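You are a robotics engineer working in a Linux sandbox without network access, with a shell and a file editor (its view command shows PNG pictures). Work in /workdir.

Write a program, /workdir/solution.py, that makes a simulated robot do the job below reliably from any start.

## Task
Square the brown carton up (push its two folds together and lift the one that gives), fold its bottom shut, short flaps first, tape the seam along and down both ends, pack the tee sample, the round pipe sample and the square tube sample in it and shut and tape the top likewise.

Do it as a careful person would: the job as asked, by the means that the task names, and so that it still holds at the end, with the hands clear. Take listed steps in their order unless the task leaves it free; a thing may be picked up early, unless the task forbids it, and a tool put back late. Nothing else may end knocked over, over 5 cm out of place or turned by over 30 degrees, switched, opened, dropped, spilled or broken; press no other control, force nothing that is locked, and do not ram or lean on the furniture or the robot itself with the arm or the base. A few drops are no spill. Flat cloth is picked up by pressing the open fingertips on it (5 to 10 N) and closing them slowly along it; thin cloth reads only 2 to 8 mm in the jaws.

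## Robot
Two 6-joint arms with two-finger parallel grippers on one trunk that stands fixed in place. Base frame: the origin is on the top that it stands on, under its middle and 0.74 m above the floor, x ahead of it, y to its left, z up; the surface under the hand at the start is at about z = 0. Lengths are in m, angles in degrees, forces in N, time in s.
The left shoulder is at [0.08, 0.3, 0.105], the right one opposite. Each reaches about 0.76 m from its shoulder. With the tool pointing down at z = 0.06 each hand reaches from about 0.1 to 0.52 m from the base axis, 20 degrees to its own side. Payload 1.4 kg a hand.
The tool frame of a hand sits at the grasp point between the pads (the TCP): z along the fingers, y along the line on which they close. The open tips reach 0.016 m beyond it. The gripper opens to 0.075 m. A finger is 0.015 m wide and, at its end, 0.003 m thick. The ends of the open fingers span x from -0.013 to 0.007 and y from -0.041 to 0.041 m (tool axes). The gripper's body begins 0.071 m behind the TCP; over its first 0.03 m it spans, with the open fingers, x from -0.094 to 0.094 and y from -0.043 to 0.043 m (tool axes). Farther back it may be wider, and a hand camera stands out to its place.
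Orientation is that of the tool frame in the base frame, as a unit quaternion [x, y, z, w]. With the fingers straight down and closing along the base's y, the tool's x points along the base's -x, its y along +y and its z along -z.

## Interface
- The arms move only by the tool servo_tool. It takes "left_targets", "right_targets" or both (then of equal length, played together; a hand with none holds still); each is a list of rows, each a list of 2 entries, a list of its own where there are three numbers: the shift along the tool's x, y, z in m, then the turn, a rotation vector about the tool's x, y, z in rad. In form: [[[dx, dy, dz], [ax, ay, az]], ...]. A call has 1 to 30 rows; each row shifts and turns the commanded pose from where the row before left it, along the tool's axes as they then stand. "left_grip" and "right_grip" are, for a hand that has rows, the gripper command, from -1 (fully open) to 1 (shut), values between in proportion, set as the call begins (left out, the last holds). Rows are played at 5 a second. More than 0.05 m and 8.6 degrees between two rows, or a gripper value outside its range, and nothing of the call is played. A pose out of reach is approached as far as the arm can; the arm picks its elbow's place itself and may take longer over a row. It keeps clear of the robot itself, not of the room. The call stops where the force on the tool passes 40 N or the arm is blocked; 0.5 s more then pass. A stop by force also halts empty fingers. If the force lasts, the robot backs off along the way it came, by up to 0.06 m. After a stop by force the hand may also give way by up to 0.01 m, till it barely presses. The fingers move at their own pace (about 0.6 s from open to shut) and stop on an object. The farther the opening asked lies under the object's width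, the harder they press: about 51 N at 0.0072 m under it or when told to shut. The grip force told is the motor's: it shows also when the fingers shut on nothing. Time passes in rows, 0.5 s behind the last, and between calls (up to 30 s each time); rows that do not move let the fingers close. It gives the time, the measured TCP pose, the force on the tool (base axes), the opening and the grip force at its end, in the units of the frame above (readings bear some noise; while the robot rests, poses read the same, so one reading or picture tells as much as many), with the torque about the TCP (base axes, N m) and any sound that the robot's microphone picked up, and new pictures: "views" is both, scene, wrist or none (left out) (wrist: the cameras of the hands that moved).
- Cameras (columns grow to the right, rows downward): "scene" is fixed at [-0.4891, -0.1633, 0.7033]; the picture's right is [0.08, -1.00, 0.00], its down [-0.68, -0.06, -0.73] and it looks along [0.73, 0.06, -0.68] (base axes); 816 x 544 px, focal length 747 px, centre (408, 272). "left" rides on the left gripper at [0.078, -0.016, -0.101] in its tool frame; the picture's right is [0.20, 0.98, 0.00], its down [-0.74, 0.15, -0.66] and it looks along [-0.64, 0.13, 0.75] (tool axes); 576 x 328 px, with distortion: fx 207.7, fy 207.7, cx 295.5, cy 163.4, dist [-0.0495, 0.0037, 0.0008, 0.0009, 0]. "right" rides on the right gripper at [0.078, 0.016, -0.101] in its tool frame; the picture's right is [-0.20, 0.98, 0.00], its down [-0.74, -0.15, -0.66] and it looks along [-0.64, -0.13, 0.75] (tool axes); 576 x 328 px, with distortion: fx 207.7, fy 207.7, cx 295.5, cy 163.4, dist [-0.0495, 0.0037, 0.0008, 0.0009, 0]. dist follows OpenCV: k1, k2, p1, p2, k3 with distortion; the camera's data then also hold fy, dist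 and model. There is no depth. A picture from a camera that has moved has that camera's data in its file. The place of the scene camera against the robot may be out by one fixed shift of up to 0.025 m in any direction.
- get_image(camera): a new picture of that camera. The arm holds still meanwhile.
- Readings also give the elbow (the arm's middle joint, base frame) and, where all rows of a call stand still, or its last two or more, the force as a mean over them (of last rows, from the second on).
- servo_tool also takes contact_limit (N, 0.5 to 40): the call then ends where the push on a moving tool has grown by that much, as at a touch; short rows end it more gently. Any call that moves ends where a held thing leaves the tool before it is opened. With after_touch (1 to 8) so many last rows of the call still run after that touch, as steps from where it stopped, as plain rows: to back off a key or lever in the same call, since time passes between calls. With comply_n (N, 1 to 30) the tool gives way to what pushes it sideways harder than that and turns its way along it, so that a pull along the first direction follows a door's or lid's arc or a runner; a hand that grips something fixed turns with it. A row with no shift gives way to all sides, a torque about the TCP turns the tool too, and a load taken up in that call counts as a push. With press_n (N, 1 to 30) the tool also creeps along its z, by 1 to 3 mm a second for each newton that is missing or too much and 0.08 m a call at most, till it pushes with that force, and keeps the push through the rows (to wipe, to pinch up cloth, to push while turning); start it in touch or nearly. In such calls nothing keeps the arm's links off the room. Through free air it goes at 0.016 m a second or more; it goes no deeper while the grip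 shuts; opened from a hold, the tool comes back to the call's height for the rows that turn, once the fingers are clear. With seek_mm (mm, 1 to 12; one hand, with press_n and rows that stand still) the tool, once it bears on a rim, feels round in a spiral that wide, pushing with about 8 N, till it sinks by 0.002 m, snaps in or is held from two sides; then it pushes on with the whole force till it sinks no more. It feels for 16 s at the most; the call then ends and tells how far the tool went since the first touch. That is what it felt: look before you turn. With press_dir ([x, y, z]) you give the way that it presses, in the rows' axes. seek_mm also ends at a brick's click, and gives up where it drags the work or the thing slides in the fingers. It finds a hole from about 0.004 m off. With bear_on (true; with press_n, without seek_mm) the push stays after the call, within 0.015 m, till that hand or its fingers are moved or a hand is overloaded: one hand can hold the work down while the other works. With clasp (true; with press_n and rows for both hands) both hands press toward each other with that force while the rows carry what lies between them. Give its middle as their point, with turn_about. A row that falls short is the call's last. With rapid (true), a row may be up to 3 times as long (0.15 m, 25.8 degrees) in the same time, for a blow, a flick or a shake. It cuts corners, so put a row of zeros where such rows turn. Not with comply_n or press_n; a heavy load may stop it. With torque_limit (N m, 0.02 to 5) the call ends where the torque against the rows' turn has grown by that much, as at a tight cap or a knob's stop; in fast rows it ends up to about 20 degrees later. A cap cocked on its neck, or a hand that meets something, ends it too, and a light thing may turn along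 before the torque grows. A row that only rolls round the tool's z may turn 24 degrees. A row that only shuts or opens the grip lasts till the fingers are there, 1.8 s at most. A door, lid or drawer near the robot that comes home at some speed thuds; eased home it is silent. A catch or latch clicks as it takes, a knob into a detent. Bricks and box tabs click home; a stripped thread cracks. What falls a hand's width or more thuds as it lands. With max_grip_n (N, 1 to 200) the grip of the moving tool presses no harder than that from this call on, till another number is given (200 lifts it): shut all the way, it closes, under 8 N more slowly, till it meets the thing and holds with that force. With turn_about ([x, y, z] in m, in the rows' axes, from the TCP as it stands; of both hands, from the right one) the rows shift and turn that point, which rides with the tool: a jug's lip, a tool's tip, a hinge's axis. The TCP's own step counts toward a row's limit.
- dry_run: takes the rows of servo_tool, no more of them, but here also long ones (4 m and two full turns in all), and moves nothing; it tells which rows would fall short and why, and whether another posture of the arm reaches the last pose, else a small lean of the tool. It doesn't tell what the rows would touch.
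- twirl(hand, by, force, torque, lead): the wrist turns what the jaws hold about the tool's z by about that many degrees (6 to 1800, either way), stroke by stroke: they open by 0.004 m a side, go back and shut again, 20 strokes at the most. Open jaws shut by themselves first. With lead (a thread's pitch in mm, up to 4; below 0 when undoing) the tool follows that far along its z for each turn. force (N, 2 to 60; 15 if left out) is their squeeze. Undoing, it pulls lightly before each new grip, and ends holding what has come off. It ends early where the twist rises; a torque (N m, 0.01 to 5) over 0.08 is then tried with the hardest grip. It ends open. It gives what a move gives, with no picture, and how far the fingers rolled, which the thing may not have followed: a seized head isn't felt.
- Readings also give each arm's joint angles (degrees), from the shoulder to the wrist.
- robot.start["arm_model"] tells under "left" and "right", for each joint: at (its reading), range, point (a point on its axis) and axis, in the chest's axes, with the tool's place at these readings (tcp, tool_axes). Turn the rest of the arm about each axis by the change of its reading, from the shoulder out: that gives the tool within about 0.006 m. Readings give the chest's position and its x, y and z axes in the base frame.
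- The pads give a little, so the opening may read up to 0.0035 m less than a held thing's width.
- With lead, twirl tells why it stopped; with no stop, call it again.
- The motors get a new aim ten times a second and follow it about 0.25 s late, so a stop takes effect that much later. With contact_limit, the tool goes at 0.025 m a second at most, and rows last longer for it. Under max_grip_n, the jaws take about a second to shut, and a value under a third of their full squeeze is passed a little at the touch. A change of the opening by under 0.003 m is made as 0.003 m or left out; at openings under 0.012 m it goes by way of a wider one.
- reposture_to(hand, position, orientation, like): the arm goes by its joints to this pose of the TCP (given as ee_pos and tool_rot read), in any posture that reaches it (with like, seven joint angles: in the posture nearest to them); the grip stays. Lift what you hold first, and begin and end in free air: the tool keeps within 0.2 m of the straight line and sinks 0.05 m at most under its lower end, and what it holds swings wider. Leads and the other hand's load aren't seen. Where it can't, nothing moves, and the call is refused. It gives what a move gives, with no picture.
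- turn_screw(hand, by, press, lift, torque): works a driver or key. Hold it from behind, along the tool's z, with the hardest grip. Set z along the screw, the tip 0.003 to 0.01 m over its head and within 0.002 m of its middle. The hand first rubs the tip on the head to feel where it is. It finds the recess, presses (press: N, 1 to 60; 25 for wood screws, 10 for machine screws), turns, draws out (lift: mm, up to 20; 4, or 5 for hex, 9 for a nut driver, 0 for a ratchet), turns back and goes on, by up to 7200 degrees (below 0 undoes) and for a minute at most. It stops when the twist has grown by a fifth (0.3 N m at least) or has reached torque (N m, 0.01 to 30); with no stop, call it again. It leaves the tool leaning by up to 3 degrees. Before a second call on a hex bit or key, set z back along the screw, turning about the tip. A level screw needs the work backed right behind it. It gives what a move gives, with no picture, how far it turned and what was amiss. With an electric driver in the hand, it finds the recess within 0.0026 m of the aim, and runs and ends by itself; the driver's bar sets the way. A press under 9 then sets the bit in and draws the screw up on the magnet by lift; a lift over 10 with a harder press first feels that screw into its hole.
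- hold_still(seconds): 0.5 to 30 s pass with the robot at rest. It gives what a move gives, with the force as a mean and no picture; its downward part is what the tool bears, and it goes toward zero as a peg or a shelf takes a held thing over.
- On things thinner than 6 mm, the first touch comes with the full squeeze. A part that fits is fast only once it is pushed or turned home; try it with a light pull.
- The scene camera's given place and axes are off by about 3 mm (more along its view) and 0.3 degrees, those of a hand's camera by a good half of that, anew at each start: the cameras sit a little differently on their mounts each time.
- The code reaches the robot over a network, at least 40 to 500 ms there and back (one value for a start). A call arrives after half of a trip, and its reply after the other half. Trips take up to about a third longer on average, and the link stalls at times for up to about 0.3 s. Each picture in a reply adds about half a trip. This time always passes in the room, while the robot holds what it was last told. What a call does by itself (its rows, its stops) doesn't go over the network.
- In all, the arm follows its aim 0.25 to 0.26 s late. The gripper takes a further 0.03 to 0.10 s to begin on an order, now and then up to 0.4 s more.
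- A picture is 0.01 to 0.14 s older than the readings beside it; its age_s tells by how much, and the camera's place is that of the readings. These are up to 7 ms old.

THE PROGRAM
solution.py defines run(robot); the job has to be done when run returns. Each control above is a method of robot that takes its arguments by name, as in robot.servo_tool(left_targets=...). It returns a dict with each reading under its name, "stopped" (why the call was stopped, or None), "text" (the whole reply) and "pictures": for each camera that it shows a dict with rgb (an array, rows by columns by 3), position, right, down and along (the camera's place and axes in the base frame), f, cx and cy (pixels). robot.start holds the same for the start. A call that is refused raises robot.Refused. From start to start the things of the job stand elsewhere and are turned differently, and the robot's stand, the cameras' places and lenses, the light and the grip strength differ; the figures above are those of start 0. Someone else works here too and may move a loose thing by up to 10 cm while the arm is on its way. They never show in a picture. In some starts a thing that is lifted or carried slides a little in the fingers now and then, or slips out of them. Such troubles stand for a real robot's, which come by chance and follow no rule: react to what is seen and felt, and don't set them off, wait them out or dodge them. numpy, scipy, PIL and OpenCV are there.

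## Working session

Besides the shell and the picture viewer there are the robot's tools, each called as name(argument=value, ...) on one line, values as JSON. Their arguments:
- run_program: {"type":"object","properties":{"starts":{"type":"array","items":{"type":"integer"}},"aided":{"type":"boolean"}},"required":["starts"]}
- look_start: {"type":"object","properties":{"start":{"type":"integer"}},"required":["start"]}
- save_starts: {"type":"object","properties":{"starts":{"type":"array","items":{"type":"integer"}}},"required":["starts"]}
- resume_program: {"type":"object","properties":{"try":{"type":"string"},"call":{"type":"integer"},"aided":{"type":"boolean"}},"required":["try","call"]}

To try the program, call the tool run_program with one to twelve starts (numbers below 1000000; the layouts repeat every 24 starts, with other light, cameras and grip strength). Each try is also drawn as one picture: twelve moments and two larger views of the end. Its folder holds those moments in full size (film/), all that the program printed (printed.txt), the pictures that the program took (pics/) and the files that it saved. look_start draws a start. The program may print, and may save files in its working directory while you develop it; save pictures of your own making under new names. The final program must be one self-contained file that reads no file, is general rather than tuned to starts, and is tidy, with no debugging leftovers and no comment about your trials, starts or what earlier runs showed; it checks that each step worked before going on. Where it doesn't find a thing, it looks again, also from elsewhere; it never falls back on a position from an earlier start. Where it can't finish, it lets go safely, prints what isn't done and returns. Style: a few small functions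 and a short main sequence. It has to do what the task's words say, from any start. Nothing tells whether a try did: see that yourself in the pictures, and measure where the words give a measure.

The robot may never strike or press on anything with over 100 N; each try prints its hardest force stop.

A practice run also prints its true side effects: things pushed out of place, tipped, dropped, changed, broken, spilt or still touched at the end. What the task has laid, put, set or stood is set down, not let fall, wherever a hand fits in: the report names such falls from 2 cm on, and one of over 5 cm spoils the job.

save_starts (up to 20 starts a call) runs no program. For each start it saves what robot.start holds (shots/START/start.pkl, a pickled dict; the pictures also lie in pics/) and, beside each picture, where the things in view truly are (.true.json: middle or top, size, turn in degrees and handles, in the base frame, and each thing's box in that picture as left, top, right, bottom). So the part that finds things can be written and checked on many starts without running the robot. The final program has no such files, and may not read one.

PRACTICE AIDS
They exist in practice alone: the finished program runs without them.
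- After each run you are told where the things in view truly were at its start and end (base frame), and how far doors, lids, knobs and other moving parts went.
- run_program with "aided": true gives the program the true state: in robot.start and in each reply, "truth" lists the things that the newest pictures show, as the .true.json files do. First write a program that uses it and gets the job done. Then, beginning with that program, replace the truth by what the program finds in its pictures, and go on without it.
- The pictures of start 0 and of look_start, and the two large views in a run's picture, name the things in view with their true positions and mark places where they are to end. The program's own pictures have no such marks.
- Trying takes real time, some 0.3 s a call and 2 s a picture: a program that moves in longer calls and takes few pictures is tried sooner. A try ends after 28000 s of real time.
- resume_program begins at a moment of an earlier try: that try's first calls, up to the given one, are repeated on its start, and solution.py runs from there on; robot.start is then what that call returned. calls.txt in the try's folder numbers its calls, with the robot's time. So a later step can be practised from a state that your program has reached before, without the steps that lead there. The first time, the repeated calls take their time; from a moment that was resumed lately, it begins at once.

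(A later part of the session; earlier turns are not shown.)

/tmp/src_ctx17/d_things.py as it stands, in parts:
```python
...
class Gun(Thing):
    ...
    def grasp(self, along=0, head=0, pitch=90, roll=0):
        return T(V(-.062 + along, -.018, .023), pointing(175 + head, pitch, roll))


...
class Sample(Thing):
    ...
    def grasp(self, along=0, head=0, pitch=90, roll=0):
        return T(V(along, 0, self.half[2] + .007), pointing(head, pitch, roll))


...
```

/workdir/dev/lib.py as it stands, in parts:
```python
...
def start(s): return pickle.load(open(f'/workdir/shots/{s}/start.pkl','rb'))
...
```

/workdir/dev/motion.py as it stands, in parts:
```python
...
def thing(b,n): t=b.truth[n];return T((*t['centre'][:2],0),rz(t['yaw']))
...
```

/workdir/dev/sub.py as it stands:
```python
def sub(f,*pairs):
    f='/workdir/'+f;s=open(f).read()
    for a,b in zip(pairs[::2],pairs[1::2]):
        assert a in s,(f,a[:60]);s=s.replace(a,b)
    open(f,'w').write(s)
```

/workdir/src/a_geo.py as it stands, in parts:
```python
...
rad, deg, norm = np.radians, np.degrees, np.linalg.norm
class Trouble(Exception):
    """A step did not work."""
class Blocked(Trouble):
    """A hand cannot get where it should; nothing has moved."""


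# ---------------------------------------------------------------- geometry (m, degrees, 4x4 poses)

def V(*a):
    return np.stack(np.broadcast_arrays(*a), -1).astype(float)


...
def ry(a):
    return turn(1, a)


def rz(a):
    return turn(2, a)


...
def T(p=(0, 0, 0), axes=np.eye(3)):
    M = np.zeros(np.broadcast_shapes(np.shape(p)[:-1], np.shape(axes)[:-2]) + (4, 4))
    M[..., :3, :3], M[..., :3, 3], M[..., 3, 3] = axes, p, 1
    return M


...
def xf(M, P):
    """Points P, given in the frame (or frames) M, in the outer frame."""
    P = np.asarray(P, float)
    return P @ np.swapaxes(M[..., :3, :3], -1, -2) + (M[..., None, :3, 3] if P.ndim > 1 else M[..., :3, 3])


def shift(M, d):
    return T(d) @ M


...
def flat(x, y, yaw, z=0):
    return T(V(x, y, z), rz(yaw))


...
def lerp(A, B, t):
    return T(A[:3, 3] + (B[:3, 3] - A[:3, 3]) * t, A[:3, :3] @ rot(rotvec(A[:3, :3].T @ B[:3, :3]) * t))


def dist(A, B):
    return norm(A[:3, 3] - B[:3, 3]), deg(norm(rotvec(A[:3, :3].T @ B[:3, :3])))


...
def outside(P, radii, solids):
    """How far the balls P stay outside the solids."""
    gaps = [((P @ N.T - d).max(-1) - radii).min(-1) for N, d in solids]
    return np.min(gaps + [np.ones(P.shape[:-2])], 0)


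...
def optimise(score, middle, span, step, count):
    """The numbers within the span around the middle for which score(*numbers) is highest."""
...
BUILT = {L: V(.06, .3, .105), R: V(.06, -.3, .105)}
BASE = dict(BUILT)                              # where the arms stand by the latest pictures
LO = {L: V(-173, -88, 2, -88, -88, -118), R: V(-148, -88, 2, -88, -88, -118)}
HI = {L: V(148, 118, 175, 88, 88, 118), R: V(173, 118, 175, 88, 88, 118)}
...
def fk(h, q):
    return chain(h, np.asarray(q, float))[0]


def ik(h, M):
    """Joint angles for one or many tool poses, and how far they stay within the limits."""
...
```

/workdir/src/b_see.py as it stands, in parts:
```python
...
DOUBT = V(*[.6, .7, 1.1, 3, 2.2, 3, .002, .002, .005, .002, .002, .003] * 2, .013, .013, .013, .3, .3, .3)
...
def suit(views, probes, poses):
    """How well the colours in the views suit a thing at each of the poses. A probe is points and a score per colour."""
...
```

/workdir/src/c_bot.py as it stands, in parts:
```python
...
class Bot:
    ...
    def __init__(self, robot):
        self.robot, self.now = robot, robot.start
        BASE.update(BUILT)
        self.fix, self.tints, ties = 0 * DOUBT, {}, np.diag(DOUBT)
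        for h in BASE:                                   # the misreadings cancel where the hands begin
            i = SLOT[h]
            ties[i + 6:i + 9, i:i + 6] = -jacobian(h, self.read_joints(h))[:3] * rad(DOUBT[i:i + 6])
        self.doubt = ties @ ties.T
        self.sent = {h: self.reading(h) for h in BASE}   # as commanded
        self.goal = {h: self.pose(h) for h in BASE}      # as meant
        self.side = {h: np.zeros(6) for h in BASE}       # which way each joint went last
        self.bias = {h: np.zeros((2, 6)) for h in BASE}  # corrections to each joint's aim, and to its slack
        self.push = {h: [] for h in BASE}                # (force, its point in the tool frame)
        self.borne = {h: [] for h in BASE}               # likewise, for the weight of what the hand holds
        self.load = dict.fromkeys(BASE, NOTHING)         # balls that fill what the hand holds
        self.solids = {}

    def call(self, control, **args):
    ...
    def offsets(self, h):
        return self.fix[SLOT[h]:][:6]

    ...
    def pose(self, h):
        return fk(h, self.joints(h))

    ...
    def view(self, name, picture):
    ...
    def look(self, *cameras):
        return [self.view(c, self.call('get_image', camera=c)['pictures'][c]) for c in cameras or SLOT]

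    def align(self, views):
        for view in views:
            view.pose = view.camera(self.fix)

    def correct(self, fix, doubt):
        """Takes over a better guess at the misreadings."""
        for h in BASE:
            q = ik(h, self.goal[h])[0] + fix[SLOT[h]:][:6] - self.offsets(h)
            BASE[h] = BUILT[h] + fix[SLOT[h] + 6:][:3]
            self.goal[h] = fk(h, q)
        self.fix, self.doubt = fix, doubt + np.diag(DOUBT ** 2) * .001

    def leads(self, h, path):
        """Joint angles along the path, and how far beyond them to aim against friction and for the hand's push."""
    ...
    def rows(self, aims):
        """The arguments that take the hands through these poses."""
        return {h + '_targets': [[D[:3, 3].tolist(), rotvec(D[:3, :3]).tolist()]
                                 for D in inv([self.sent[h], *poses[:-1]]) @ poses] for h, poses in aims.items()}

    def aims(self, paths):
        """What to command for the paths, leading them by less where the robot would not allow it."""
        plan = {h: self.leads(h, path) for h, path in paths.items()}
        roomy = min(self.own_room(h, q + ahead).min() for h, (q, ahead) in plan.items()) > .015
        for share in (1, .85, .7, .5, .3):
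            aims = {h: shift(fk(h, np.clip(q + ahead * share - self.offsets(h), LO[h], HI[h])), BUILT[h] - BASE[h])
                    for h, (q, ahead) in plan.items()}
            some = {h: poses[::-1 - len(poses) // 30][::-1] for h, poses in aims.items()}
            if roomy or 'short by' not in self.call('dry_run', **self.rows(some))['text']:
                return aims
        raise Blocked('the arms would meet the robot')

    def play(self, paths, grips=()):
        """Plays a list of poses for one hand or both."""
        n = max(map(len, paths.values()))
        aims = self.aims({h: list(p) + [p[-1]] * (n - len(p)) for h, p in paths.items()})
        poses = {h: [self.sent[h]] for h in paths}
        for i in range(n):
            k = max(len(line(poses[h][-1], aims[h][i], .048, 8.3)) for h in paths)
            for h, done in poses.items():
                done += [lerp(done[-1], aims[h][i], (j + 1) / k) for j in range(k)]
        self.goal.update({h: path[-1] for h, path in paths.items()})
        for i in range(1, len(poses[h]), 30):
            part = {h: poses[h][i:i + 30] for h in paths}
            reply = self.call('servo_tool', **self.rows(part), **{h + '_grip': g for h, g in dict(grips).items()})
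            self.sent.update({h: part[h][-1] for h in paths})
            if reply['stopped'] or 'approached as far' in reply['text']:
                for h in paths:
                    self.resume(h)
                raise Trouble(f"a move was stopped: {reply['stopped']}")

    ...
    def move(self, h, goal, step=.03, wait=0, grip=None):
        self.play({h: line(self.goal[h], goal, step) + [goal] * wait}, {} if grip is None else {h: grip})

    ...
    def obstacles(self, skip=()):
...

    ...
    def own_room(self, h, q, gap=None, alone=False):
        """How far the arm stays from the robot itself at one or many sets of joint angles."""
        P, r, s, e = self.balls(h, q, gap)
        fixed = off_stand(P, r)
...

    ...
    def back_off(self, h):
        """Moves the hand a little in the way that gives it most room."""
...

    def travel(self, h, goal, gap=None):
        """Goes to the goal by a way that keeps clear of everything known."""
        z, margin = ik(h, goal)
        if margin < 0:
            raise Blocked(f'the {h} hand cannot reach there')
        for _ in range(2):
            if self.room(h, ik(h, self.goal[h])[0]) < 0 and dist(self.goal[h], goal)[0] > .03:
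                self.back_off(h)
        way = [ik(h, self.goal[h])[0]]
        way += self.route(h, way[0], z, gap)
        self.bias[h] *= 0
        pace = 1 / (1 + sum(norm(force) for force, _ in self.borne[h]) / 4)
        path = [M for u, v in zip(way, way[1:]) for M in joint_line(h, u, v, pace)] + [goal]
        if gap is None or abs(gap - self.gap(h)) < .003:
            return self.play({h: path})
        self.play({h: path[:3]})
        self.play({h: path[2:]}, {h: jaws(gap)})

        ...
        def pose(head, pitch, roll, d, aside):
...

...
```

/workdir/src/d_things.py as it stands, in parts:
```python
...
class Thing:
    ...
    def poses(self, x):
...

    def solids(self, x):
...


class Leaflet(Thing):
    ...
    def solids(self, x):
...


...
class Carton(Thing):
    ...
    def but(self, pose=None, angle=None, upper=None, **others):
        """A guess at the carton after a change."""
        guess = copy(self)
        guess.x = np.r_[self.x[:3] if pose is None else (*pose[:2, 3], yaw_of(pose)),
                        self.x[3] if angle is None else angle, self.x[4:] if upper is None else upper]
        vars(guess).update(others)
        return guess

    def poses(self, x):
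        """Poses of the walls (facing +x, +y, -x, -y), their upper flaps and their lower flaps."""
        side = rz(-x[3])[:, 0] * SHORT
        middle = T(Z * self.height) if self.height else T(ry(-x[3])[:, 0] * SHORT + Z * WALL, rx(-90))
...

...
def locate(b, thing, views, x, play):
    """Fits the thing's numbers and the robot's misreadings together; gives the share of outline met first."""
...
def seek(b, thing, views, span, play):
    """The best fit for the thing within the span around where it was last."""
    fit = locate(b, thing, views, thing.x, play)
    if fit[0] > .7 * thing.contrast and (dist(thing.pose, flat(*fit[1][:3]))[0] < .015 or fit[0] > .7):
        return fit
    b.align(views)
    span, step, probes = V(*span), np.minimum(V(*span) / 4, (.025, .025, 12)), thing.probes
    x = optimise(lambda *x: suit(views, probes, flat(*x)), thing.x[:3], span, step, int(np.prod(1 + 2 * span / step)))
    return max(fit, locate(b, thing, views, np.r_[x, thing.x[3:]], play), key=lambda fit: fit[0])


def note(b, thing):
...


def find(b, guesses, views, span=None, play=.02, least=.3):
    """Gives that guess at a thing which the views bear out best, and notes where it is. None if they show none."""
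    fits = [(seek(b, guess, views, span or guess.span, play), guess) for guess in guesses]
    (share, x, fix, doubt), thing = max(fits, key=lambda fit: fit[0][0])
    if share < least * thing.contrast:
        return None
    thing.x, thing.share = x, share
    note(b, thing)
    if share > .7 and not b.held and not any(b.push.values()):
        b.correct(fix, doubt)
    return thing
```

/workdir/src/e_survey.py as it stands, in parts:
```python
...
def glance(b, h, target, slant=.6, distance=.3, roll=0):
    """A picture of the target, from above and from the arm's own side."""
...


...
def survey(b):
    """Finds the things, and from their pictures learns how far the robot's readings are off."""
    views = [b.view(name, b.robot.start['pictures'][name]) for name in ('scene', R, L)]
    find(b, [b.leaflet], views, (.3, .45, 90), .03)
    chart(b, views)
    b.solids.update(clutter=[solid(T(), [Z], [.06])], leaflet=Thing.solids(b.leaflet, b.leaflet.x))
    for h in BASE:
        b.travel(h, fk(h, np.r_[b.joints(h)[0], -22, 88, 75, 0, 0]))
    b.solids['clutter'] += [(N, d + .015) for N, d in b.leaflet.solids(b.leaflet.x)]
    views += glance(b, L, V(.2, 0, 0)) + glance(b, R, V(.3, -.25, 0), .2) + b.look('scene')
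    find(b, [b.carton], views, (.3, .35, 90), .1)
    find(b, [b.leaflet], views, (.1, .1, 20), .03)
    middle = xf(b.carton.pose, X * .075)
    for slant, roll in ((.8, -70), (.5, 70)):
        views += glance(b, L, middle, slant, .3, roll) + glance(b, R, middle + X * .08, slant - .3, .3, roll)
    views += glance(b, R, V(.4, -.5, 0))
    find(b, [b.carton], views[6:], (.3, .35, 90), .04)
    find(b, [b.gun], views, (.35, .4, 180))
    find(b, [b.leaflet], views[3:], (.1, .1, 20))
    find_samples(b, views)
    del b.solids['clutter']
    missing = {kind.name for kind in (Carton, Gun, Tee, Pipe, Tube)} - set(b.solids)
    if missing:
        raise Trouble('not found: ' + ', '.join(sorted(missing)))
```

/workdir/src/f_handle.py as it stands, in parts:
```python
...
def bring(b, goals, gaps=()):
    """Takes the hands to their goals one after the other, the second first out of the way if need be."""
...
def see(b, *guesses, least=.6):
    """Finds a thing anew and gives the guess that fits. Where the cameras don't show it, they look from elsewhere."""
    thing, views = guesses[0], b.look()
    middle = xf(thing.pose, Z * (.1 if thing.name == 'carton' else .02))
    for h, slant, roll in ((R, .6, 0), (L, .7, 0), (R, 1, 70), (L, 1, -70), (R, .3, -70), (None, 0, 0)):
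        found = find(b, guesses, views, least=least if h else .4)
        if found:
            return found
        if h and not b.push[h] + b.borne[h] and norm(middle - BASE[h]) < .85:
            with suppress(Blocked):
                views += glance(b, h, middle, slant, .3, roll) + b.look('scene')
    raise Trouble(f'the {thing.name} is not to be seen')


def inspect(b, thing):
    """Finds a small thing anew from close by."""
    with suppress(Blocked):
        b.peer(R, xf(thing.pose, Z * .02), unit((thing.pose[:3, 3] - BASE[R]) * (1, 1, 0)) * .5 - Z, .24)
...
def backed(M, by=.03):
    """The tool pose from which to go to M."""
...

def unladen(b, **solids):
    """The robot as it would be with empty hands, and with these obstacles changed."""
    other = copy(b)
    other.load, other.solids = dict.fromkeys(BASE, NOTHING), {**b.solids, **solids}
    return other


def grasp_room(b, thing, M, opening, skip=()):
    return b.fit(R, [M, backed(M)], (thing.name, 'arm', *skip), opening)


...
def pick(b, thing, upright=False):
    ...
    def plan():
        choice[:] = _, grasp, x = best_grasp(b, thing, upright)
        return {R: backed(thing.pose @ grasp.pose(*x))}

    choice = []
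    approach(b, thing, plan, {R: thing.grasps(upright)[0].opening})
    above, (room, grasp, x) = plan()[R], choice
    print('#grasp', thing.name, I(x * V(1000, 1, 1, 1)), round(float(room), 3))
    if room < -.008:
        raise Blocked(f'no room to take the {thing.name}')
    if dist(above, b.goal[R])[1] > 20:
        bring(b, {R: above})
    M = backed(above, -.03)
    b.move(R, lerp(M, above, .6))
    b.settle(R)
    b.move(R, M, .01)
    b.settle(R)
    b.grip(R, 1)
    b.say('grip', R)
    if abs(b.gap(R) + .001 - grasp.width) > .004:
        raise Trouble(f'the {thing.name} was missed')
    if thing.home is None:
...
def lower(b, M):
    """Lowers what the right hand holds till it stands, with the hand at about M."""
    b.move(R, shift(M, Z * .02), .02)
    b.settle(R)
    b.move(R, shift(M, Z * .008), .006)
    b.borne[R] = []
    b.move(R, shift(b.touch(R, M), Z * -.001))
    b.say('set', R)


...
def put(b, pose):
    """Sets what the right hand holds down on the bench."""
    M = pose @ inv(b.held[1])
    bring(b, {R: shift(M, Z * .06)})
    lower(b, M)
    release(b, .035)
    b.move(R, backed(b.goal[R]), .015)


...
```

```bash
cd /workdir && cat src/i_tape.py dev/harness.py
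```

```text
# ---------------------------------------------------------------- taping

ROLLER = T((.141, -.05, .029), rz(-5))      # on the gun
RIM = LONG + WALL + .0125                   # where the roller runs on an end wall


def seam(c):
    """The frame of the seam: x runs from the right end, where the tape starts, to the left one."""
    return c.pose @ T(Z * (c.height + HINGE[FAR] + WALL / 2), rz(180))


def gun_at(Q, x, z, slope):
    """The gun with its roller at x and z of the seam Q, and its handle leading and rising by slope."""
    return Q @ T((x, 0, z), ry(-slope) @ frame(Y, -X)) @ inv(ROLLER)


def check_hold(b):
    """Looks how the gun sits in the fingers."""
    load, b.load[R] = b.load[R], NOTHING
    views, b.load[R] = b.look(), load
    held = Held(b.pose(R), *b.held)
    share, x, _, _ = locate(b, held, views, held.x, .02)
    print('#hold', round(share, 2), I(x * V(1000, 1000, 1000, 1, 1, 1)))
    if share < .3 or b.gap(R) < .015:
        raise Trouble('the tape gun has slipped')
    b.held = b.gun, held.slipped(x)


def hold_seam(b):
    """The open left hand presses both long flaps flat, and leans against the gun that is to come."""
    c = b.carton
    b.move(L, on_top(c, -.04, 0, .045, 0, 42), .01)
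    for z, force, gap in ((.025, 4, .06), (.01, 10, .049), (0, 15, .042), (0, 19, .042)):
        b.push[L] = [(-Z * force, END)]
        b.play({L: line(b.goal[L], on_top(c, -.04, 0, z, 0, 45), .004)}, {L: jaws(gap)})
    b.say('hold', L)
    b.carton = see(b, c.but(upper=np.full(4, 90)))
    b.press(L, c.pose[:3, :3] @ V(3, 0, -19))


def hold_aside(b):
    """The left hand makes way for the gun, and holds the carton down by its far edge."""
    c = b.carton
    b.relax(L)
    b.move(L, on_top(c, -.04, 0, .03, 0, 45), .01)
    angles = choose(lambda *x: b.fit(L, [on_top(c, -.035, .06, z, *x) for z in (0, .03)], ('carton', 'arm')),
                    (-48, 40), (12, 10), .004)
    print('#aside', I(angles))
    b.move(L, on_top(c, -.035, .06, .03, *angles), grip=1)
    b.settle(L)
    b.move(L, on_top(c, -.035, .06, 0, *angles), .008)
    for share in (.5, 1):
        b.press(L, c.pose[:3, :3] @ V(-2.5, 0, -16) * share)
    b.say('side', L)


def stroke(b):
    """Rolls the tape up the right end, along the seam and down the left end, and tilts the gun to cut it."""
    def roll(x, z, slope, ahead=0, down=0):
        b.push[R] = [(Q[:3, 0] * ahead - Z * down, roller)]
        b.play({R: line(b.goal[R], gun_at(Q @ T(steer), x, z, slope) @ inv(hold), .006, 3)})
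        b.gunsay(Q, (x, z, slope, ahead, down), roller)
        x, y, z = xf(inv(Q) @ b.pose(R), roller)
        if abs(y) > .025 or (abs(x) < .1 and z < -.012):
            raise Trouble('the tape gun is off its way')
        steer[1] = np.clip(steer[1] - .6 * y, -.015, .015)
        return x, z

    Q, hold, steer = seam(b.carton), b.held[1], np.zeros(3)
    roller = xf(hold, ROLLER[:3, 3])
    for ahead in (0, 2.5, 5, 5):
        roll(-RIM, -.06, 93, ahead)
    for z in (-.045, -.028):
        wall = roll(-RIM, z, 92, 5, -2)[0]
    for up in np.arange(-.016, .03, .004):
        x, z = roll(wall, up, 90, 4.5, -2)
        if x > wall + .012 and z > -.005:
            break
    z = roll(-.085, z, 80, 0, 9)[1]
    x, z = roll(-.06, z, 72, 0, 10)
    hold_aside(b)
    b.mark('aside')
    aim = -.06
    while x < .085 and aim < .13:
        aim += np.clip((.095 - x) / 2, .008, .028)
        x, z = roll(aim, z, 66 - 120 * aim, 0, 10)
    for aim in np.arange(aim, .17, .005):
        if roll(aim, z, 54, 0, 5.5)[1] < z - .003:
            break
    z -= .0125
    roll(RIM + .004, z - .012, 42)
    for depth, ahead in ((.012, -2), (.014, -4.5), (.035, -4.5), (.06, -4.5)):
        roll(RIM, z - depth, 38, ahead, 1)
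    for slope in (46, 54, 60, 66, 72):
        roll(RIM, z - .06, slope, -4.5)
        if 'snap' in b.now['text']:
            break
    roll(RIM + .025, z - .06, slope)
    roll(RIM + .025, .045, 66)
    b.relax(L, R)
    b.move(L, backed(b.goal[L], .022), .012)


def bare(b, views):
    """Where the tape belongs, from end to end: 1 where the views show none, 0 where they do, else not a number."""
    Q, leg = seam(b.carton), np.linspace(-.04, -.008, 4)
    P = np.vstack([V(-.114, 0, leg), V(np.linspace(-.1, .1, 17), 0, 0), V(.114, 0, leg[::-1])])
    normals = np.where(P[:, 2:] < 0, X * np.sign(P[:, :1]), Z) @ Q[:3, :3].T
    across = xf(Q, P + V(-.05, -.01, .01, .05)[:, None, None] * Y)
    votes = []
    for view in views:
        view.screens = []
        r, _, blue = view.logs(1)
        tint, rays = view.at(r - blue, view.pixels(across)), view.pose[:3, 3] - across[1]
        clear = ~view.hidden(across) & (tint > .27) & ((rays * normals).sum(1) > .25 * norm(rays, axis=1))
        strip, card = (np.where(clear[k], tint[k], np.nan) for k in ([1, 2], [0, 3]))
        votes.append(np.fmax(*strip) - np.fmin(*card) - abs(np.nan_to_num(card[0] - card[1])))
    print('#tint', I(np.nan_to_num(np.fmax.reduce(votes), nan=-9.9) * 10))
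    return np.heaviside(.14 - np.fmax.reduce(votes), 0)


def taped(b):
    """Whether the tape runs along the seam and down both ends."""
    b.carton = see(b, *[b.carton.but(upper=(94, a, 94, a)) for a in (90, 53)])
    Q, views = seam(b.carton), b.look()
    for h, x, way in ((L, .114, -X - Z * .7), (R, -.114, X - Z * .7), (L, .04, -Z), (R, -.04, -Z)):
        if np.isnan(bare(b, views)[slice(12, None) if h == L else slice(13)]).any():
            with suppress(Blocked):
                b.peer(h, xf(Q, (x, 0, -.02)), Q[:3, :3] @ way, .22)
                views += b.look(h, 'scene')
    parts = np.split(bare(b, views), (4, 10, 15, 21))
    return b.carton.x[4 + NEAR] > 80 and all((part == 0).sum() >= max(1, (part == 1).sum()) for part in parts)


def tape(b):
    """Tapes the seam on top. After the second one the gun goes back where it was found."""
    slide(b, TAPING)
    pick(b, b.gun)
    rest = b.gun.home if b.carton.height == UPRIGHT else b.gun.x
    approach(b, b.carton, lambda: {R: gun_at(seam(b.carton), -.16, -.06, 93) @ inv(b.held[1]),
                                   L: on_top(b.carton, -.045, 0, .07, 0, 36)}, {L: .071})
    b.settle(L, R)
    check_hold(b)
    b.gunsay(seam(b.carton), (0,) * 5, xf(b.held[1], ROLLER[:3, 3]))
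    b.move(R, gun_at(seam(b.carton), -.16, -.06, 93) @ inv(b.held[1]))
    hold_seam(b)
    b.settle(R)
    b.mark('held')
    stroke(b)
    withdraw(b, L)
    put(b, free_spot(b, rest, (.02, .02, 12))[0])
    b.mark('put')
    if not taped(b):
        raise Trouble('the tape does not cover the seam')

# ---- development harness (not part of the final program)
import pickle,time,base64,zlib,traceback
np.set_printoptions(precision=4,suppress=True,linewidth=200)
def I(v): return '('+','.join(str(int(round(x))) for x in v)+')'
MM=V(1000,1000,1)
def pack_(o):
    if isinstance(o,Thing): return ('THING',type(o).__name__,{k:pack_(v) for k,v in o.__dict__.items() if k not in('shapes',)})
    if isinstance(o,dict): return {k:pack_(v) for k,v in o.items()}
    if isinstance(o,list): return [pack_(v) for v in o]
    if isinstance(o,tuple) and o and isinstance(o[0],Thing): return [pack_(v) for v in o]
    return o
def unpack(o):
    if isinstance(o,tuple) and len(o)==3 and isinstance(o[0],str) and o[0]=='THING': t=globals()[o[1]].__new__(globals()[o[1]]);t.__dict__.update(unpack(o[2]));return t
    if isinstance(o,dict): return {k:unpack(v) for k,v in o.items()}
    if isinstance(o,list): return [unpack(v) for v in o]
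    return o
class Dev(Job):
    done=0
    @property
    def last(s): return LAST
    def oops(s,e):
        print('TROUBLE',f'#{s.n}',e,[f'{f.name}:{f.lineno}' for f in traceback.extract_tb(e.__traceback__)][1:-1]);s._oops=getattr(s,'_oops',0)+1
        if s._oops>OOPS: raise KeyError('enough')
    def __init__(s,robot,state=None):
        Job.__init__(s,robot);s.n=0;s.truth={};s._log=[];s._views=[];s._marks={}
        if state and state['bias'][L].ndim==1: state['bias']={h:np.zeros((2,6)) for h in BASE}
        if state: state.pop('r',0);state.pop('seen',0);s.__dict__.update(unpack(state));BASE.update({h:BUILT[h]+s.fix[SLOT[h]+6:][:3] for h in BASE})
        if s.held: s.held=(s.samples.get(s.held[0].name,s.gun),s.held[1])
        s.note(s.now)
    def note(s,r):
        if 'truth' not in r and 'time' not in r: return
        s._seen={t['name']:t for t in r.get('truth',[]) or []};s.truth.update(s._seen)
    def snap(s):
        d=pack_({k:v for k,v in s.__dict__.items() if k not in('robot','now') and not k.startswith('_')})
        d['seen']=s._seen;d['r']={k:v for k,v in s.now.items() if k not in('pictures','truth','text')};return pickle.loads(pickle.dumps(d))
    def mark(s,name): s._marks[name]=s.snap();print(f'== {name} @{s.n} t{s.now["time"]:.0f}',carton_state(s))
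    def call(s,control,**a):
        if s.now['time']>TCAP: raise KeyError('enough time')
        r=Job.call(s,control,**a);s.n+=1;s.note(r)
        msg=[l for l in r.get('text','').split('\n') if 'out of reach' in l or 'stopped' in l or 'sound' in l or ('heard' in l and 'rip' not in l and 'snap' not in l)]
        if control=='dry_run' and ('short by' in r['text'] or not hasattr(s,'_dry')): s._dry=1;print('   dry',r['text'][:200].replace('\n',' '));msg=0
        if msg: print(f'   >>#{s.n}',[l[:40]+'..'+l[-110:] if len(l)>160 else l for l in msg])
        s._log.append(pickle.loads(pickle.dumps(dict(n=s.n,seen=s._seen,r={k:v for k,v in s.now.items() if k not in('pictures','truth','text')},goal=s.goal,fix=s.fix,push=s.push,sent=s.sent,side=s.side,bias=s.bias))));return r
    def view(s,name,picture):
        v=Job.view(s,name,picture);v.n=s.n
        if SAVE: s._views.append((s.n,name,dict(picture,rgb=cv2.imencode('.png',picture['rgb'])[1]),dict(s.snap(),bare=0,inland=0)))
        return v
    def play(s,paths,grips=(),**o):
        for h,p in paths.items():
            q,m=ik(h,p)
            if m.min()<0: print('! reach',h,I(q[m.argmin()]),round(m.min(),1),int(m.argmin()),len(p))
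            keep=s.load[h];s.load[h]=keep[:0];c=s.room(h,q,skip=[k for k in s.solids if k not in('leaflet','wall')]+['arm'],tips=.05).min();s.load[h]=keep
            if c<-.005: print(f'! room #{s.n}',h,round(c,3))
        Job.play(s,paths,grips)
    def force(s,h): return np.array(s.now.get(h+'_mean force',s.now[h+'_wrist_force']))
    def say(s,tag,*hs):
        print(f'#{s.n} {tag}',*[f'|{h[0]} p{I(s.pose(h)[:3,3]*1000)} e{I((s.pose(h)-s.goal[h])[:3,3]*1000)} a{I(deg(rotvec(s.pose(h)[:3,:3]@s.goal[h][:3,:3].T)))} F{I(s.force(h))} g{s.gap(h)*1000:.0f}' for h in hs],carton_state(s))
    def gunsay(s,Q,a,roller):
        o='';t=s._seen.get('red tape gun');M=cpose(s) if s._seen and 'MOCK' not in globals() else None
        if t and M is not None:
            n=M[:3,2]*np.sign(M[:3,2]@Q[:3,1]);c,h=[(V(*p)-M[:3,3])@n for p in(t['centre'],t['handles'][0])];o=f'Y{(c+1.57*(c-h))*1000:.0f} lean{deg((h-c)/.092):.0f} d{I(Q[:3,:3].T@(t["centre"]-xf(s.pose(R)@s.held[1],Z*.029))*1000)} C{I(xf(inv(Q),M[:3,3])[:2]*1000)}{wrap(yaw_of(M)-yaw_of(Q),180):.0f}'
        snd=[l for l in s.now.get('text','').split('\n') if l.startswith('heard')]
        print(f'#{s.n}',I(V(*a)*(1000,1000,1,1,1)),'ro',I(xf(inv(Q)@s.pose(R),roller)*1000),'F',I(Q[:3,:3].T@s.force(R)),o,*[l[7:] for l in snd])
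SAVE=True;LAST=99;OOPS=5;TCAP=2900
def part(b,n): return b._seen.get(('brown carton '+n).strip())
def W(b):
    for k in('left','right','back'):
        t=part(b,k+' wall')
        if t: return 180-t['now'] if k=='back' else t['now']
    return 90
def cpose(b):
    """true pose of the carton: origin mid of the walls, x to the right wall, y to the top, z to the back wall"""
    w=rad(W(b));s=V(np.cos(w),0,np.sin(w));n=V(s[2],0,-s[0])
    Q={'left wall':(V(-.11,0,0)-n*.002,n),'right wall':(V(.11,0,0)+n*.002,-n),'back wall':(s*.075+V(0,0,.002),V(0,0,-1)),'':(-s*.075-V(0,0,.002),V(0,0,1))};P={k:v[0] for k,v in Q.items()}
    for w,(p,n) in Q.items():
        w=w.split(' ')[0] or 'front'
        for e,k in(('top',1),('bottom',-1)):
            t=part(b,f'{w} {e} flap')
            if t: a=rad(t['now']);P[f'{w} {e} flap']=p+n*.0375*np.sin(a)+V(0,k*((.0465 if w in('left','right') else .0505)+.0375*np.cos(a)),0)
    K=[k for k in P if part(b,k)]
    if len(K)<3: return None
    A=np.array([P[k] for k in K],float);B=np.array([part(b,k)['centre'] for k in K])
    r=Rotation.align_vectors(B-B.mean(0),A-A.mean(0))[0].as_matrix();return T(B.mean(0)-r@A.mean(0),r)
def carton_state(b):
    if 'MOCK' in globals() or not b._seen: return ''
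    g=lambda n:(f"{part(b,n)['now']:.0f}" if part(b,n) else '?');o=f'W{W(b):.1f}'
    for e in('bottom','top'):
        f='/'.join(g(f'{w} {e} flap') for w in('left','right','front','back'))
        if f.strip('-0?/'): o+=' '+e[0].upper()+f
    M=cpose(b)
    if M is not None: o+=f" C{I(M[:3,3]*1000)}{I(Rotation.from_matrix(M[:3,:3]).as_euler('ZYX',degrees=True))}"
    return o
def true_x(b,t):
    if t.name=='carton':
        M=cpose(b)
        if M is None: return None
        w=W(b) if (M[2,2]>.7 or M[2,1]>.7) else 180-W(b)
        p=M[:3,3]-(0 if t.height else M[:3,0]*.075*np.cos(rad(w)));return V(*p[:2],yaw_of(M),w)
    k=[v for n,v in b._seen.items() if t.name in n and not t.name=='carton']
    return V(*k[0]['centre'][:2],k[0].get('yaw',0)) if k else None
_find=find
def find(b,ts,views,*a,**k):
    t0=time.time();ok=t=_find(b,ts,views,*a,**k)
    if not ok: print(f'#{b.n} NOT FOUND {ts[0].name} {len(views)}v');return ok
    x=true_x(b,t)
    if VERB: print(f'#{b.n} find {t.name} {len(views)}v {t.share:.2f} {I(t.x*np.r_[MM,[1]*(len(t.x)-3)]) if t.name=="carton" else I(t.x*MM)}',f'g{ts.index(t)}'*(len(ts)>1),'' if x is None else f'err {I((t.x[:2]-x[:2])*1000)}{I(wrap(t.x[2:len(x)]-x[2:],180))}')
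    return ok
VERB=True
def run(robot):
    st=None
    if 'STATES' in globals():
        S=[pickle.loads(zlib.decompress(base64.b64decode(x))) for x in STATES];st=min(S,key=lambda s:abs(s['r']['time']-robot.start['time'])+norm(np.subtract(s['r']['right_ee_pos'],robot.start['right_ee_pos'])))
    b=Dev(robot,st)
    try: job(b)
    except Trouble as e: print('TROUBLE',e,[f'{f.name}:{f.lineno}' for f in traceback.extract_tb(e.__traceback__)][1:-1])
    except Exception as e: print('ENOUGH' if 'enough' in str(e) else traceback.format_exc())
    b.mark('end');pickle.dump({'log':b._log,'views':b._views,'marks':b._marks},open('log.pkl','wb'));print('\n'+' '*2500)
_identify=identify
def identify(b,p,views):
    k=_identify(b,p,views);print('#ID',I(p*1000),*[f'{t.share:.2f}' for t in k],I(max(k,key=lambda t:t.share).x*MM));return k
```

```bash
cd /workdir && cp -r src /tmp/src_086 && cat > /tmp/p1.py <<'P'
exec(open('dev/sub.py').read())
sub('src/a_geo.py','''    """A hand cannot get where it should; nothing has moved."""
''','''    """A hand cannot get where it should; nothing has moved."""


class Short(Trouble):
    """A hand fell short of a pose without meeting anything."""
''')
sub('src/c_bot.py',"self.doubt = ties @ ties.T","self.doubt = self.prior = ties @ ties.T",
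'''        plan = {h: self.leads(h, path) for h, path in paths.items()}
        roomy = min(self.own_room(h, q + ahead).min() for h, (q, ahead) in plan.items()) > .015
        for share in (1, .85, .7, .5, .3):
            aims = {h: shift(fk(h, np.clip(q + ahead * share - self.offsets(h), LO[h], HI[h])), BUILT[h] - BASE[h])
                    for h, (q, ahead) in plan.items()}
            some = {h: poses[::-1 - len(poses) // 30][::-1] for h, poses in aims.items()}
            if roomy or 'short by' not in self.call('dry_run', **self.rows(some))['text']:
                return aims
''','''        def led(share):
            return {h: shift(fk(h, np.clip(q + ahead * share - self.offsets(h), LO[h], HI[h])), BUILT[h] - BASE[h])
                    for h, (q, ahead) in plan.items()}

        plan = {h: self.leads(h, path) for h, path in paths.items()}
        roomy = min(self.own_room(h, q + ahead).min() for h, (q, ahead) in plan.items()) > .015
        for share in (1, .85, .7, .5, .3):
            some = {h: poses[::-1 - len(poses) // 30][::-1] for h, poses in led(share + .05).items()}
            if roomy or 'short by' not in self.call('dry_run', **self.rows(some))['text']:
                return led(share)
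''',
'''                raise Trouble(f"a move was stopped: {reply['stopped']}")''',
'''                raise Trouble(reply['stopped']) if reply['stopped'] else Short('a hand fell short of its pose')''',
'''    def travel(self, h, goal, gap=None):
        """Goes to the goal by a way that keeps clear of everything known."""
        z, margin''','''    def travel(self, h, goal, gap=None):
        """Goes to the goal by a way that keeps clear of everything known. Where it falls short, it sets out anew."""
        for _ in range(2):
            with suppress(Short):
                return self.set_out(h, goal, gap)
            self.back_off(h)
        self.set_out(h, goal, gap)

    def set_out(self, h, goal, gap):
        z, margin''')
sub('src/d_things.py','''    fit = locate(b, thing, views, thing.x, play)
    if fit[0] > .7 * thing.contrast and (dist(thing.pose, flat(*fit[1][:3]))[0] < .015 or fit[0] > .7):
        return fit
    b.align(views)
    span, step, probes = V(*span), np.minimum(V(*span) / 4, (.025, .025, 12)), thing.probes
    x = optimise(lambda *x: suit(views, probes, flat(*x)), thing.x[:3], span, step, int(np.prod(1 + 2 * span / step)))
    return max(fit, locate(b, thing, views, np.r_[x, thing.x[3:]], play), key=lambda fit: fit[0])
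''','''    def vacant(x, y):
        return outside(V(x, y, .003)[..., None, :], 0, taken) > 0

    taken = b.obstacles([thing.name, 'clutter', 'wall']) if isinstance(thing, Sample) else []
    fit = locate(b, thing, views, thing.x, play)
    if fit[0] > (.7 * thing.contrast if norm(fit[1][:2] - thing.x[:2]) < .015 else .85) and vacant(*fit[1][:2]):
        return fit
    b.align(views)
    span, step, probes = V(*span), np.minimum(V(*span) / 4, (.025, .025, 12)), thing.probes
    x = optimise(lambda *x: suit(views, probes, flat(*x)) + 9 * vacant(*x[:2]), thing.x[:3], span, step,
                 int(np.prod(1 + 2 * span / step)))
    fits = fit, locate(b, thing, views, np.r_[x, thing.x[3:]], play)
    return max(((share * vacant(*x[:2]), x, *rest) for share, x, *rest in fits), key=lambda fit: fit[0])
''',
'''def find(b, guesses, views, span=None, play=.02, least=.3):''','''def find(b, guesses, views, span=None, play=.02, least=.3):''',
'''        vars(guess).update(others)
        return guess
''','''        vars(guess).update(others)
        return guess

    def folded(self, flap, angle):
        return self.but(upper=np.where(np.arange(4) == flap, angle, self.x[4:]))
''')
sub('src/e_survey.py','''    views = [b.view(name, b.robot.start['pictures'][name]) for name in ('scene', R, L)]
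    find(b, [b.leaflet], views, (.3, .45, 90), .03)
''','''    b.solids, b.samples, views = {}, {}, b.look('scene', R, L)
    if not find(b, [b.leaflet], views, (.3, .45, 90), .03, .2):
        raise Trouble('the leaflet is not to be seen')
''','''    find(b, [b.carton], views[6:], (.3, .35, 90), .04)
''','''    b.correct(0 * DOUBT, b.prior)                        # the close views tell more than the far ones did
    if not find(b, [b.carton], views[6:], (.3, .35, 90), .04, .7):
        raise Trouble('the carton is not to be seen')
    find(b, [b.carton], views[3:6], (.02, .02, 4), .03, .7)
''')
sub('src/f_handle.py','''    thing, views = guesses[0], b.look()
    middle = xf(thing.pose, Z * (.1 if thing.name == 'carton' else .02))
    for h, slant, roll in ((R, .6, 0), (L, .7, 0), (R, 1, 70), (L, 1, -70), (R, .3, -70), (None, 0, 0)):
        found = find(b, guesses, views, least=least if h else .4)
        if found:
            return found
        if h and not b.push[h] + b.borne[h] and norm(middle - BASE[h]) < .85:
            with suppress(Blocked):
                views += glance(b, h, middle, slant, .3, roll) + b.look('scene')
    raise Trouble(f'the {thing.name} is not to be seen')
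''','''    thing, views = guesses[0], b.look()
    middle, found = xf(thing.pose, Z * (.1 if thing.name == 'carton' else .02)), find(b, guesses, views, least=least)
    for i, (h, slant, roll) in enumerate(((R, .6, 0), (L, .7, 0), (R, 1, 70), (L, 1, -70), (R, .3, -70))):
        if not found and not b.push[h] + b.borne[h] and norm(middle - BASE[h]) < .85:
            b.solids[thing.name] = [part for guess in guesses for part in guess.solids(guess.x)]
            with suppress(Blocked):
                views += glance(b, h, middle, slant, .3, roll) + b.look('scene')
                span, enough = tuple(thing.span + V(.02, .02, 3) * i), least - (least - .45) * i / 4
                found = find(b, guesses, views, span, least=enough) or find(b, guesses, views[-2:], span, least=least)
    found = found or find(b, guesses, views, least=.38)
    if not found:
        note(b, thing)
        raise Trouble(f'the {thing.name} is not to be seen')
    return found
''',
'''def unladen(''','''def eased(M):
    """The right hand's pose M, leaning outward where its wrist would have to bend too far."""
    q = ik(R, M)[0]
    lean = rz(q[..., 0]) @ ry(-.6 * np.clip(q[..., 3] - 78, 0, 20)) @ rz(-q[..., 0])
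    return T(M[..., :3, 3], lean @ M[..., :3, :3])


def unladen(''',
"b.fit(R, [M, backed(M)], (thing","b.fit(R, [M, eased(backed(M))], (thing",
"return {R: backed(thing.pose @ grasp.pose(*x))}","return {R: eased(backed(thing.pose @ grasp.pose(*x)))}",
"    M = backed(above, -.03)\n","    M = thing.pose @ grasp.pose(*x)\n",
"    b.move(R, shift(M, Z * .02), .02)\n","    b.move(R, lerp(M, eased(shift(M, Z * .06)), .33), .02)\n",
"bring(b, {R: shift(M, Z * .06)})","bring(b, {R: eased(shift(M, Z * .06))})",
"b.move(R, backed(b.goal[R]), .015)","b.move(R, eased(backed(b.goal[R])), .015)",
)
P
python3 /tmp/p1.py && cat dev/t5.py && cat dev/off.py && cat dev/mock.py
```

```text
exec(open('/workdir/dev/off.py').read())
for k in LAY:
    b=world(k);room,g,x=best_grasp(b,b.gun);M=b.gun.pose@g.pose(*x)
    print(k,I(b.gun.x*MM),f'{distance(b.gun):.3f}',round(room,3),I(x*V(1000,1,1,1)),why(b,R,M,('tape gun',),.06),'|',why(b,R,backed(M),('tape gun',),.06))
exec(open('/workdir/dev/vis.py').read())
LAYOUT=pickle.load(open('/workdir/dev/layouts.pkl','rb'))
def world(k):
    b=Dev(Still(start(k)));ly=LAYOUT[k]
    for t in(b.leaflet,b.gun,b.carton): t.x[:3]=ly[t.name];b.solids[t.name]=t.solids(t.x)
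    for c in(Tee,Pipe,Tube): t=c(*ly[c.name]);b.samples[t.name]=t;b.solids[t.name]=t.solids(t.x)
    g=ly['tape gun'];sq=abs(g[2]-5)<1;n=V(1,0,0) if sq else V(.707,.707,0);b.solids['wall']=[solid(T(),[-n],[-(.66 if sq else n[:2]@g[:2]+.51)])]
    u=V(n[1],-n[0],0);v0=.68 if sq else n[:2]@g[:2]+.535;b.bench=solid(T(),[n,-n,u],[v0,.75-v0,u[:2]@g[:2]+.42])
    b.goal={h:fk(h,REST[h]) for h in BASE};b.loose=('carton','tape gun','arm','others',*b.samples);return b
def why(b,h,M,skip=(),gap=0):
    q,m=ik(h,M);P,r,s,e=b.balls(h,q,gap);r=r.copy();d={k:v.min() for k,v in off_stand(P,r).items() if k!=h}
    d['own']=np.minimum(off_stand(P,r)[h],to_segment(P,s,e)-.039-r)[:-11].min()-.005;r[:2]-=.03;d['table']=(P[:,2]-r).min()+.008
    d.update({k:outside(P,r,v) for k,v in b.solids.items() if k not in skip});k=min(d,key=d.get)
    return f'{I(q)} m{m:.0f} {k} {d[k]*1000:.0f}'
exec(open('/workdir/dev/top.py').read())
# kinematic stand-in: catches crashes, reach and self-collision before a real run.  mock.py START[,START..] [v]
import sys,io,contextlib,os,json;os.chdir('/tmp')
G={'__name__':'sol','MOCK':1};exec(open('/workdir/solution.py').read(),G);globals().update({k:v for k,v in G.items() if k!='__name__'})
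LAYOUT=pickle.load(open('/workdir/dev/layouts.pkl','rb'))
class Mock:
    class Refused(Exception): pass
    def __init__(s,k):
        s.start=pickle.load(open(f'/workdir/shots/{k%24}/start.pkl','rb'));s.pics=s.start['pictures']
        s.cmd={h:T(s.start[h+'_ee_pos'],Rotation.from_quat(s.start[h+'_tool_rot']).as_matrix()) for h in BASE}
        if 'STATES' in G:
            st=[pickle.loads(zlib.decompress(base64.b64decode(x))) for x in G['STATES']];st=min(st,key=lambda a:norm(a['leaflet'][2]['x'][:2]-LAYOUT[k%24]['leaflet'][:2]));s.cmd=st['sent'];s.start=dict(st['r'],pictures=s.pics)
        s.r=dict(s.start,text='',stopped=None)
    def servo_tool(s,views=None,**a):
        s.r=r=dict(s.r)
        for h in BASE:
            for d,w in a.get(h+'_targets',[]): s.cmd[h]=s.cmd[h]@T(d,rot(w))
            M=s.cmd[h];r[h+'_ee_pos']=M[:3,3];r[h+'_tool_rot']=Rotation.from_matrix(M[:3,:3]).as_quat()
            if h+'_grip' in a: r[h+'_finger_gap']=.0375*(1-a[h+'_grip'])
        r['time']+=.5+.2*max(len(a.get(h+'_targets',[])) for h in BASE);return r
    def get_image(s,camera): return {'pictures':s.pics}
_leads=Bot.leads
def leads(s,h,path):
    q,a=_leads(s,h,path);c=s.own_room(h,q+a).min()
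    if c<-.012: print(f'! guard #{s.n}',h,round(c,3))
    return q,a*0
Mock.dry_run=lambda s,**a:{'text':''}
Bot.leads=leads;Bot.look=lambda s,*c:[];Bot.view=lambda s,*c:None;Dev.view=Bot.view;Dev.snap=lambda s:dict.fromkeys(('n','seen','r','goal','fix','push'))
def touch(s,h,goal,*a,**k): s.move(h,goal);return goal
Bot.touch=touch
def find(b,ts,views,*a,**k):
    t=ts[0]
    if not hasattr(t,'share'): t.x[:3]=LAYOUT[K%24][t.name]
    t.share=1;b.solids[t.name]=t.solids(t.x);return t
G['find']=find
if os.path.exists('/workdir/dev/mock_more.py'): exec(open('/workdir/dev/mock_more.py').read())
for K in eval(sys.argv[1]+','):
    o=io.StringIO();t0=time.time()
    with contextlib.redirect_stdout(o): G['run'](Mock(K))
    print('START',K,f'{time.time()-t0:.0f}s')
    for l in o.getvalue().split('\n'):
        if l.strip() and (l[0] not in '#=' or len(sys.argv)>2): print(' ',l[:200])
```

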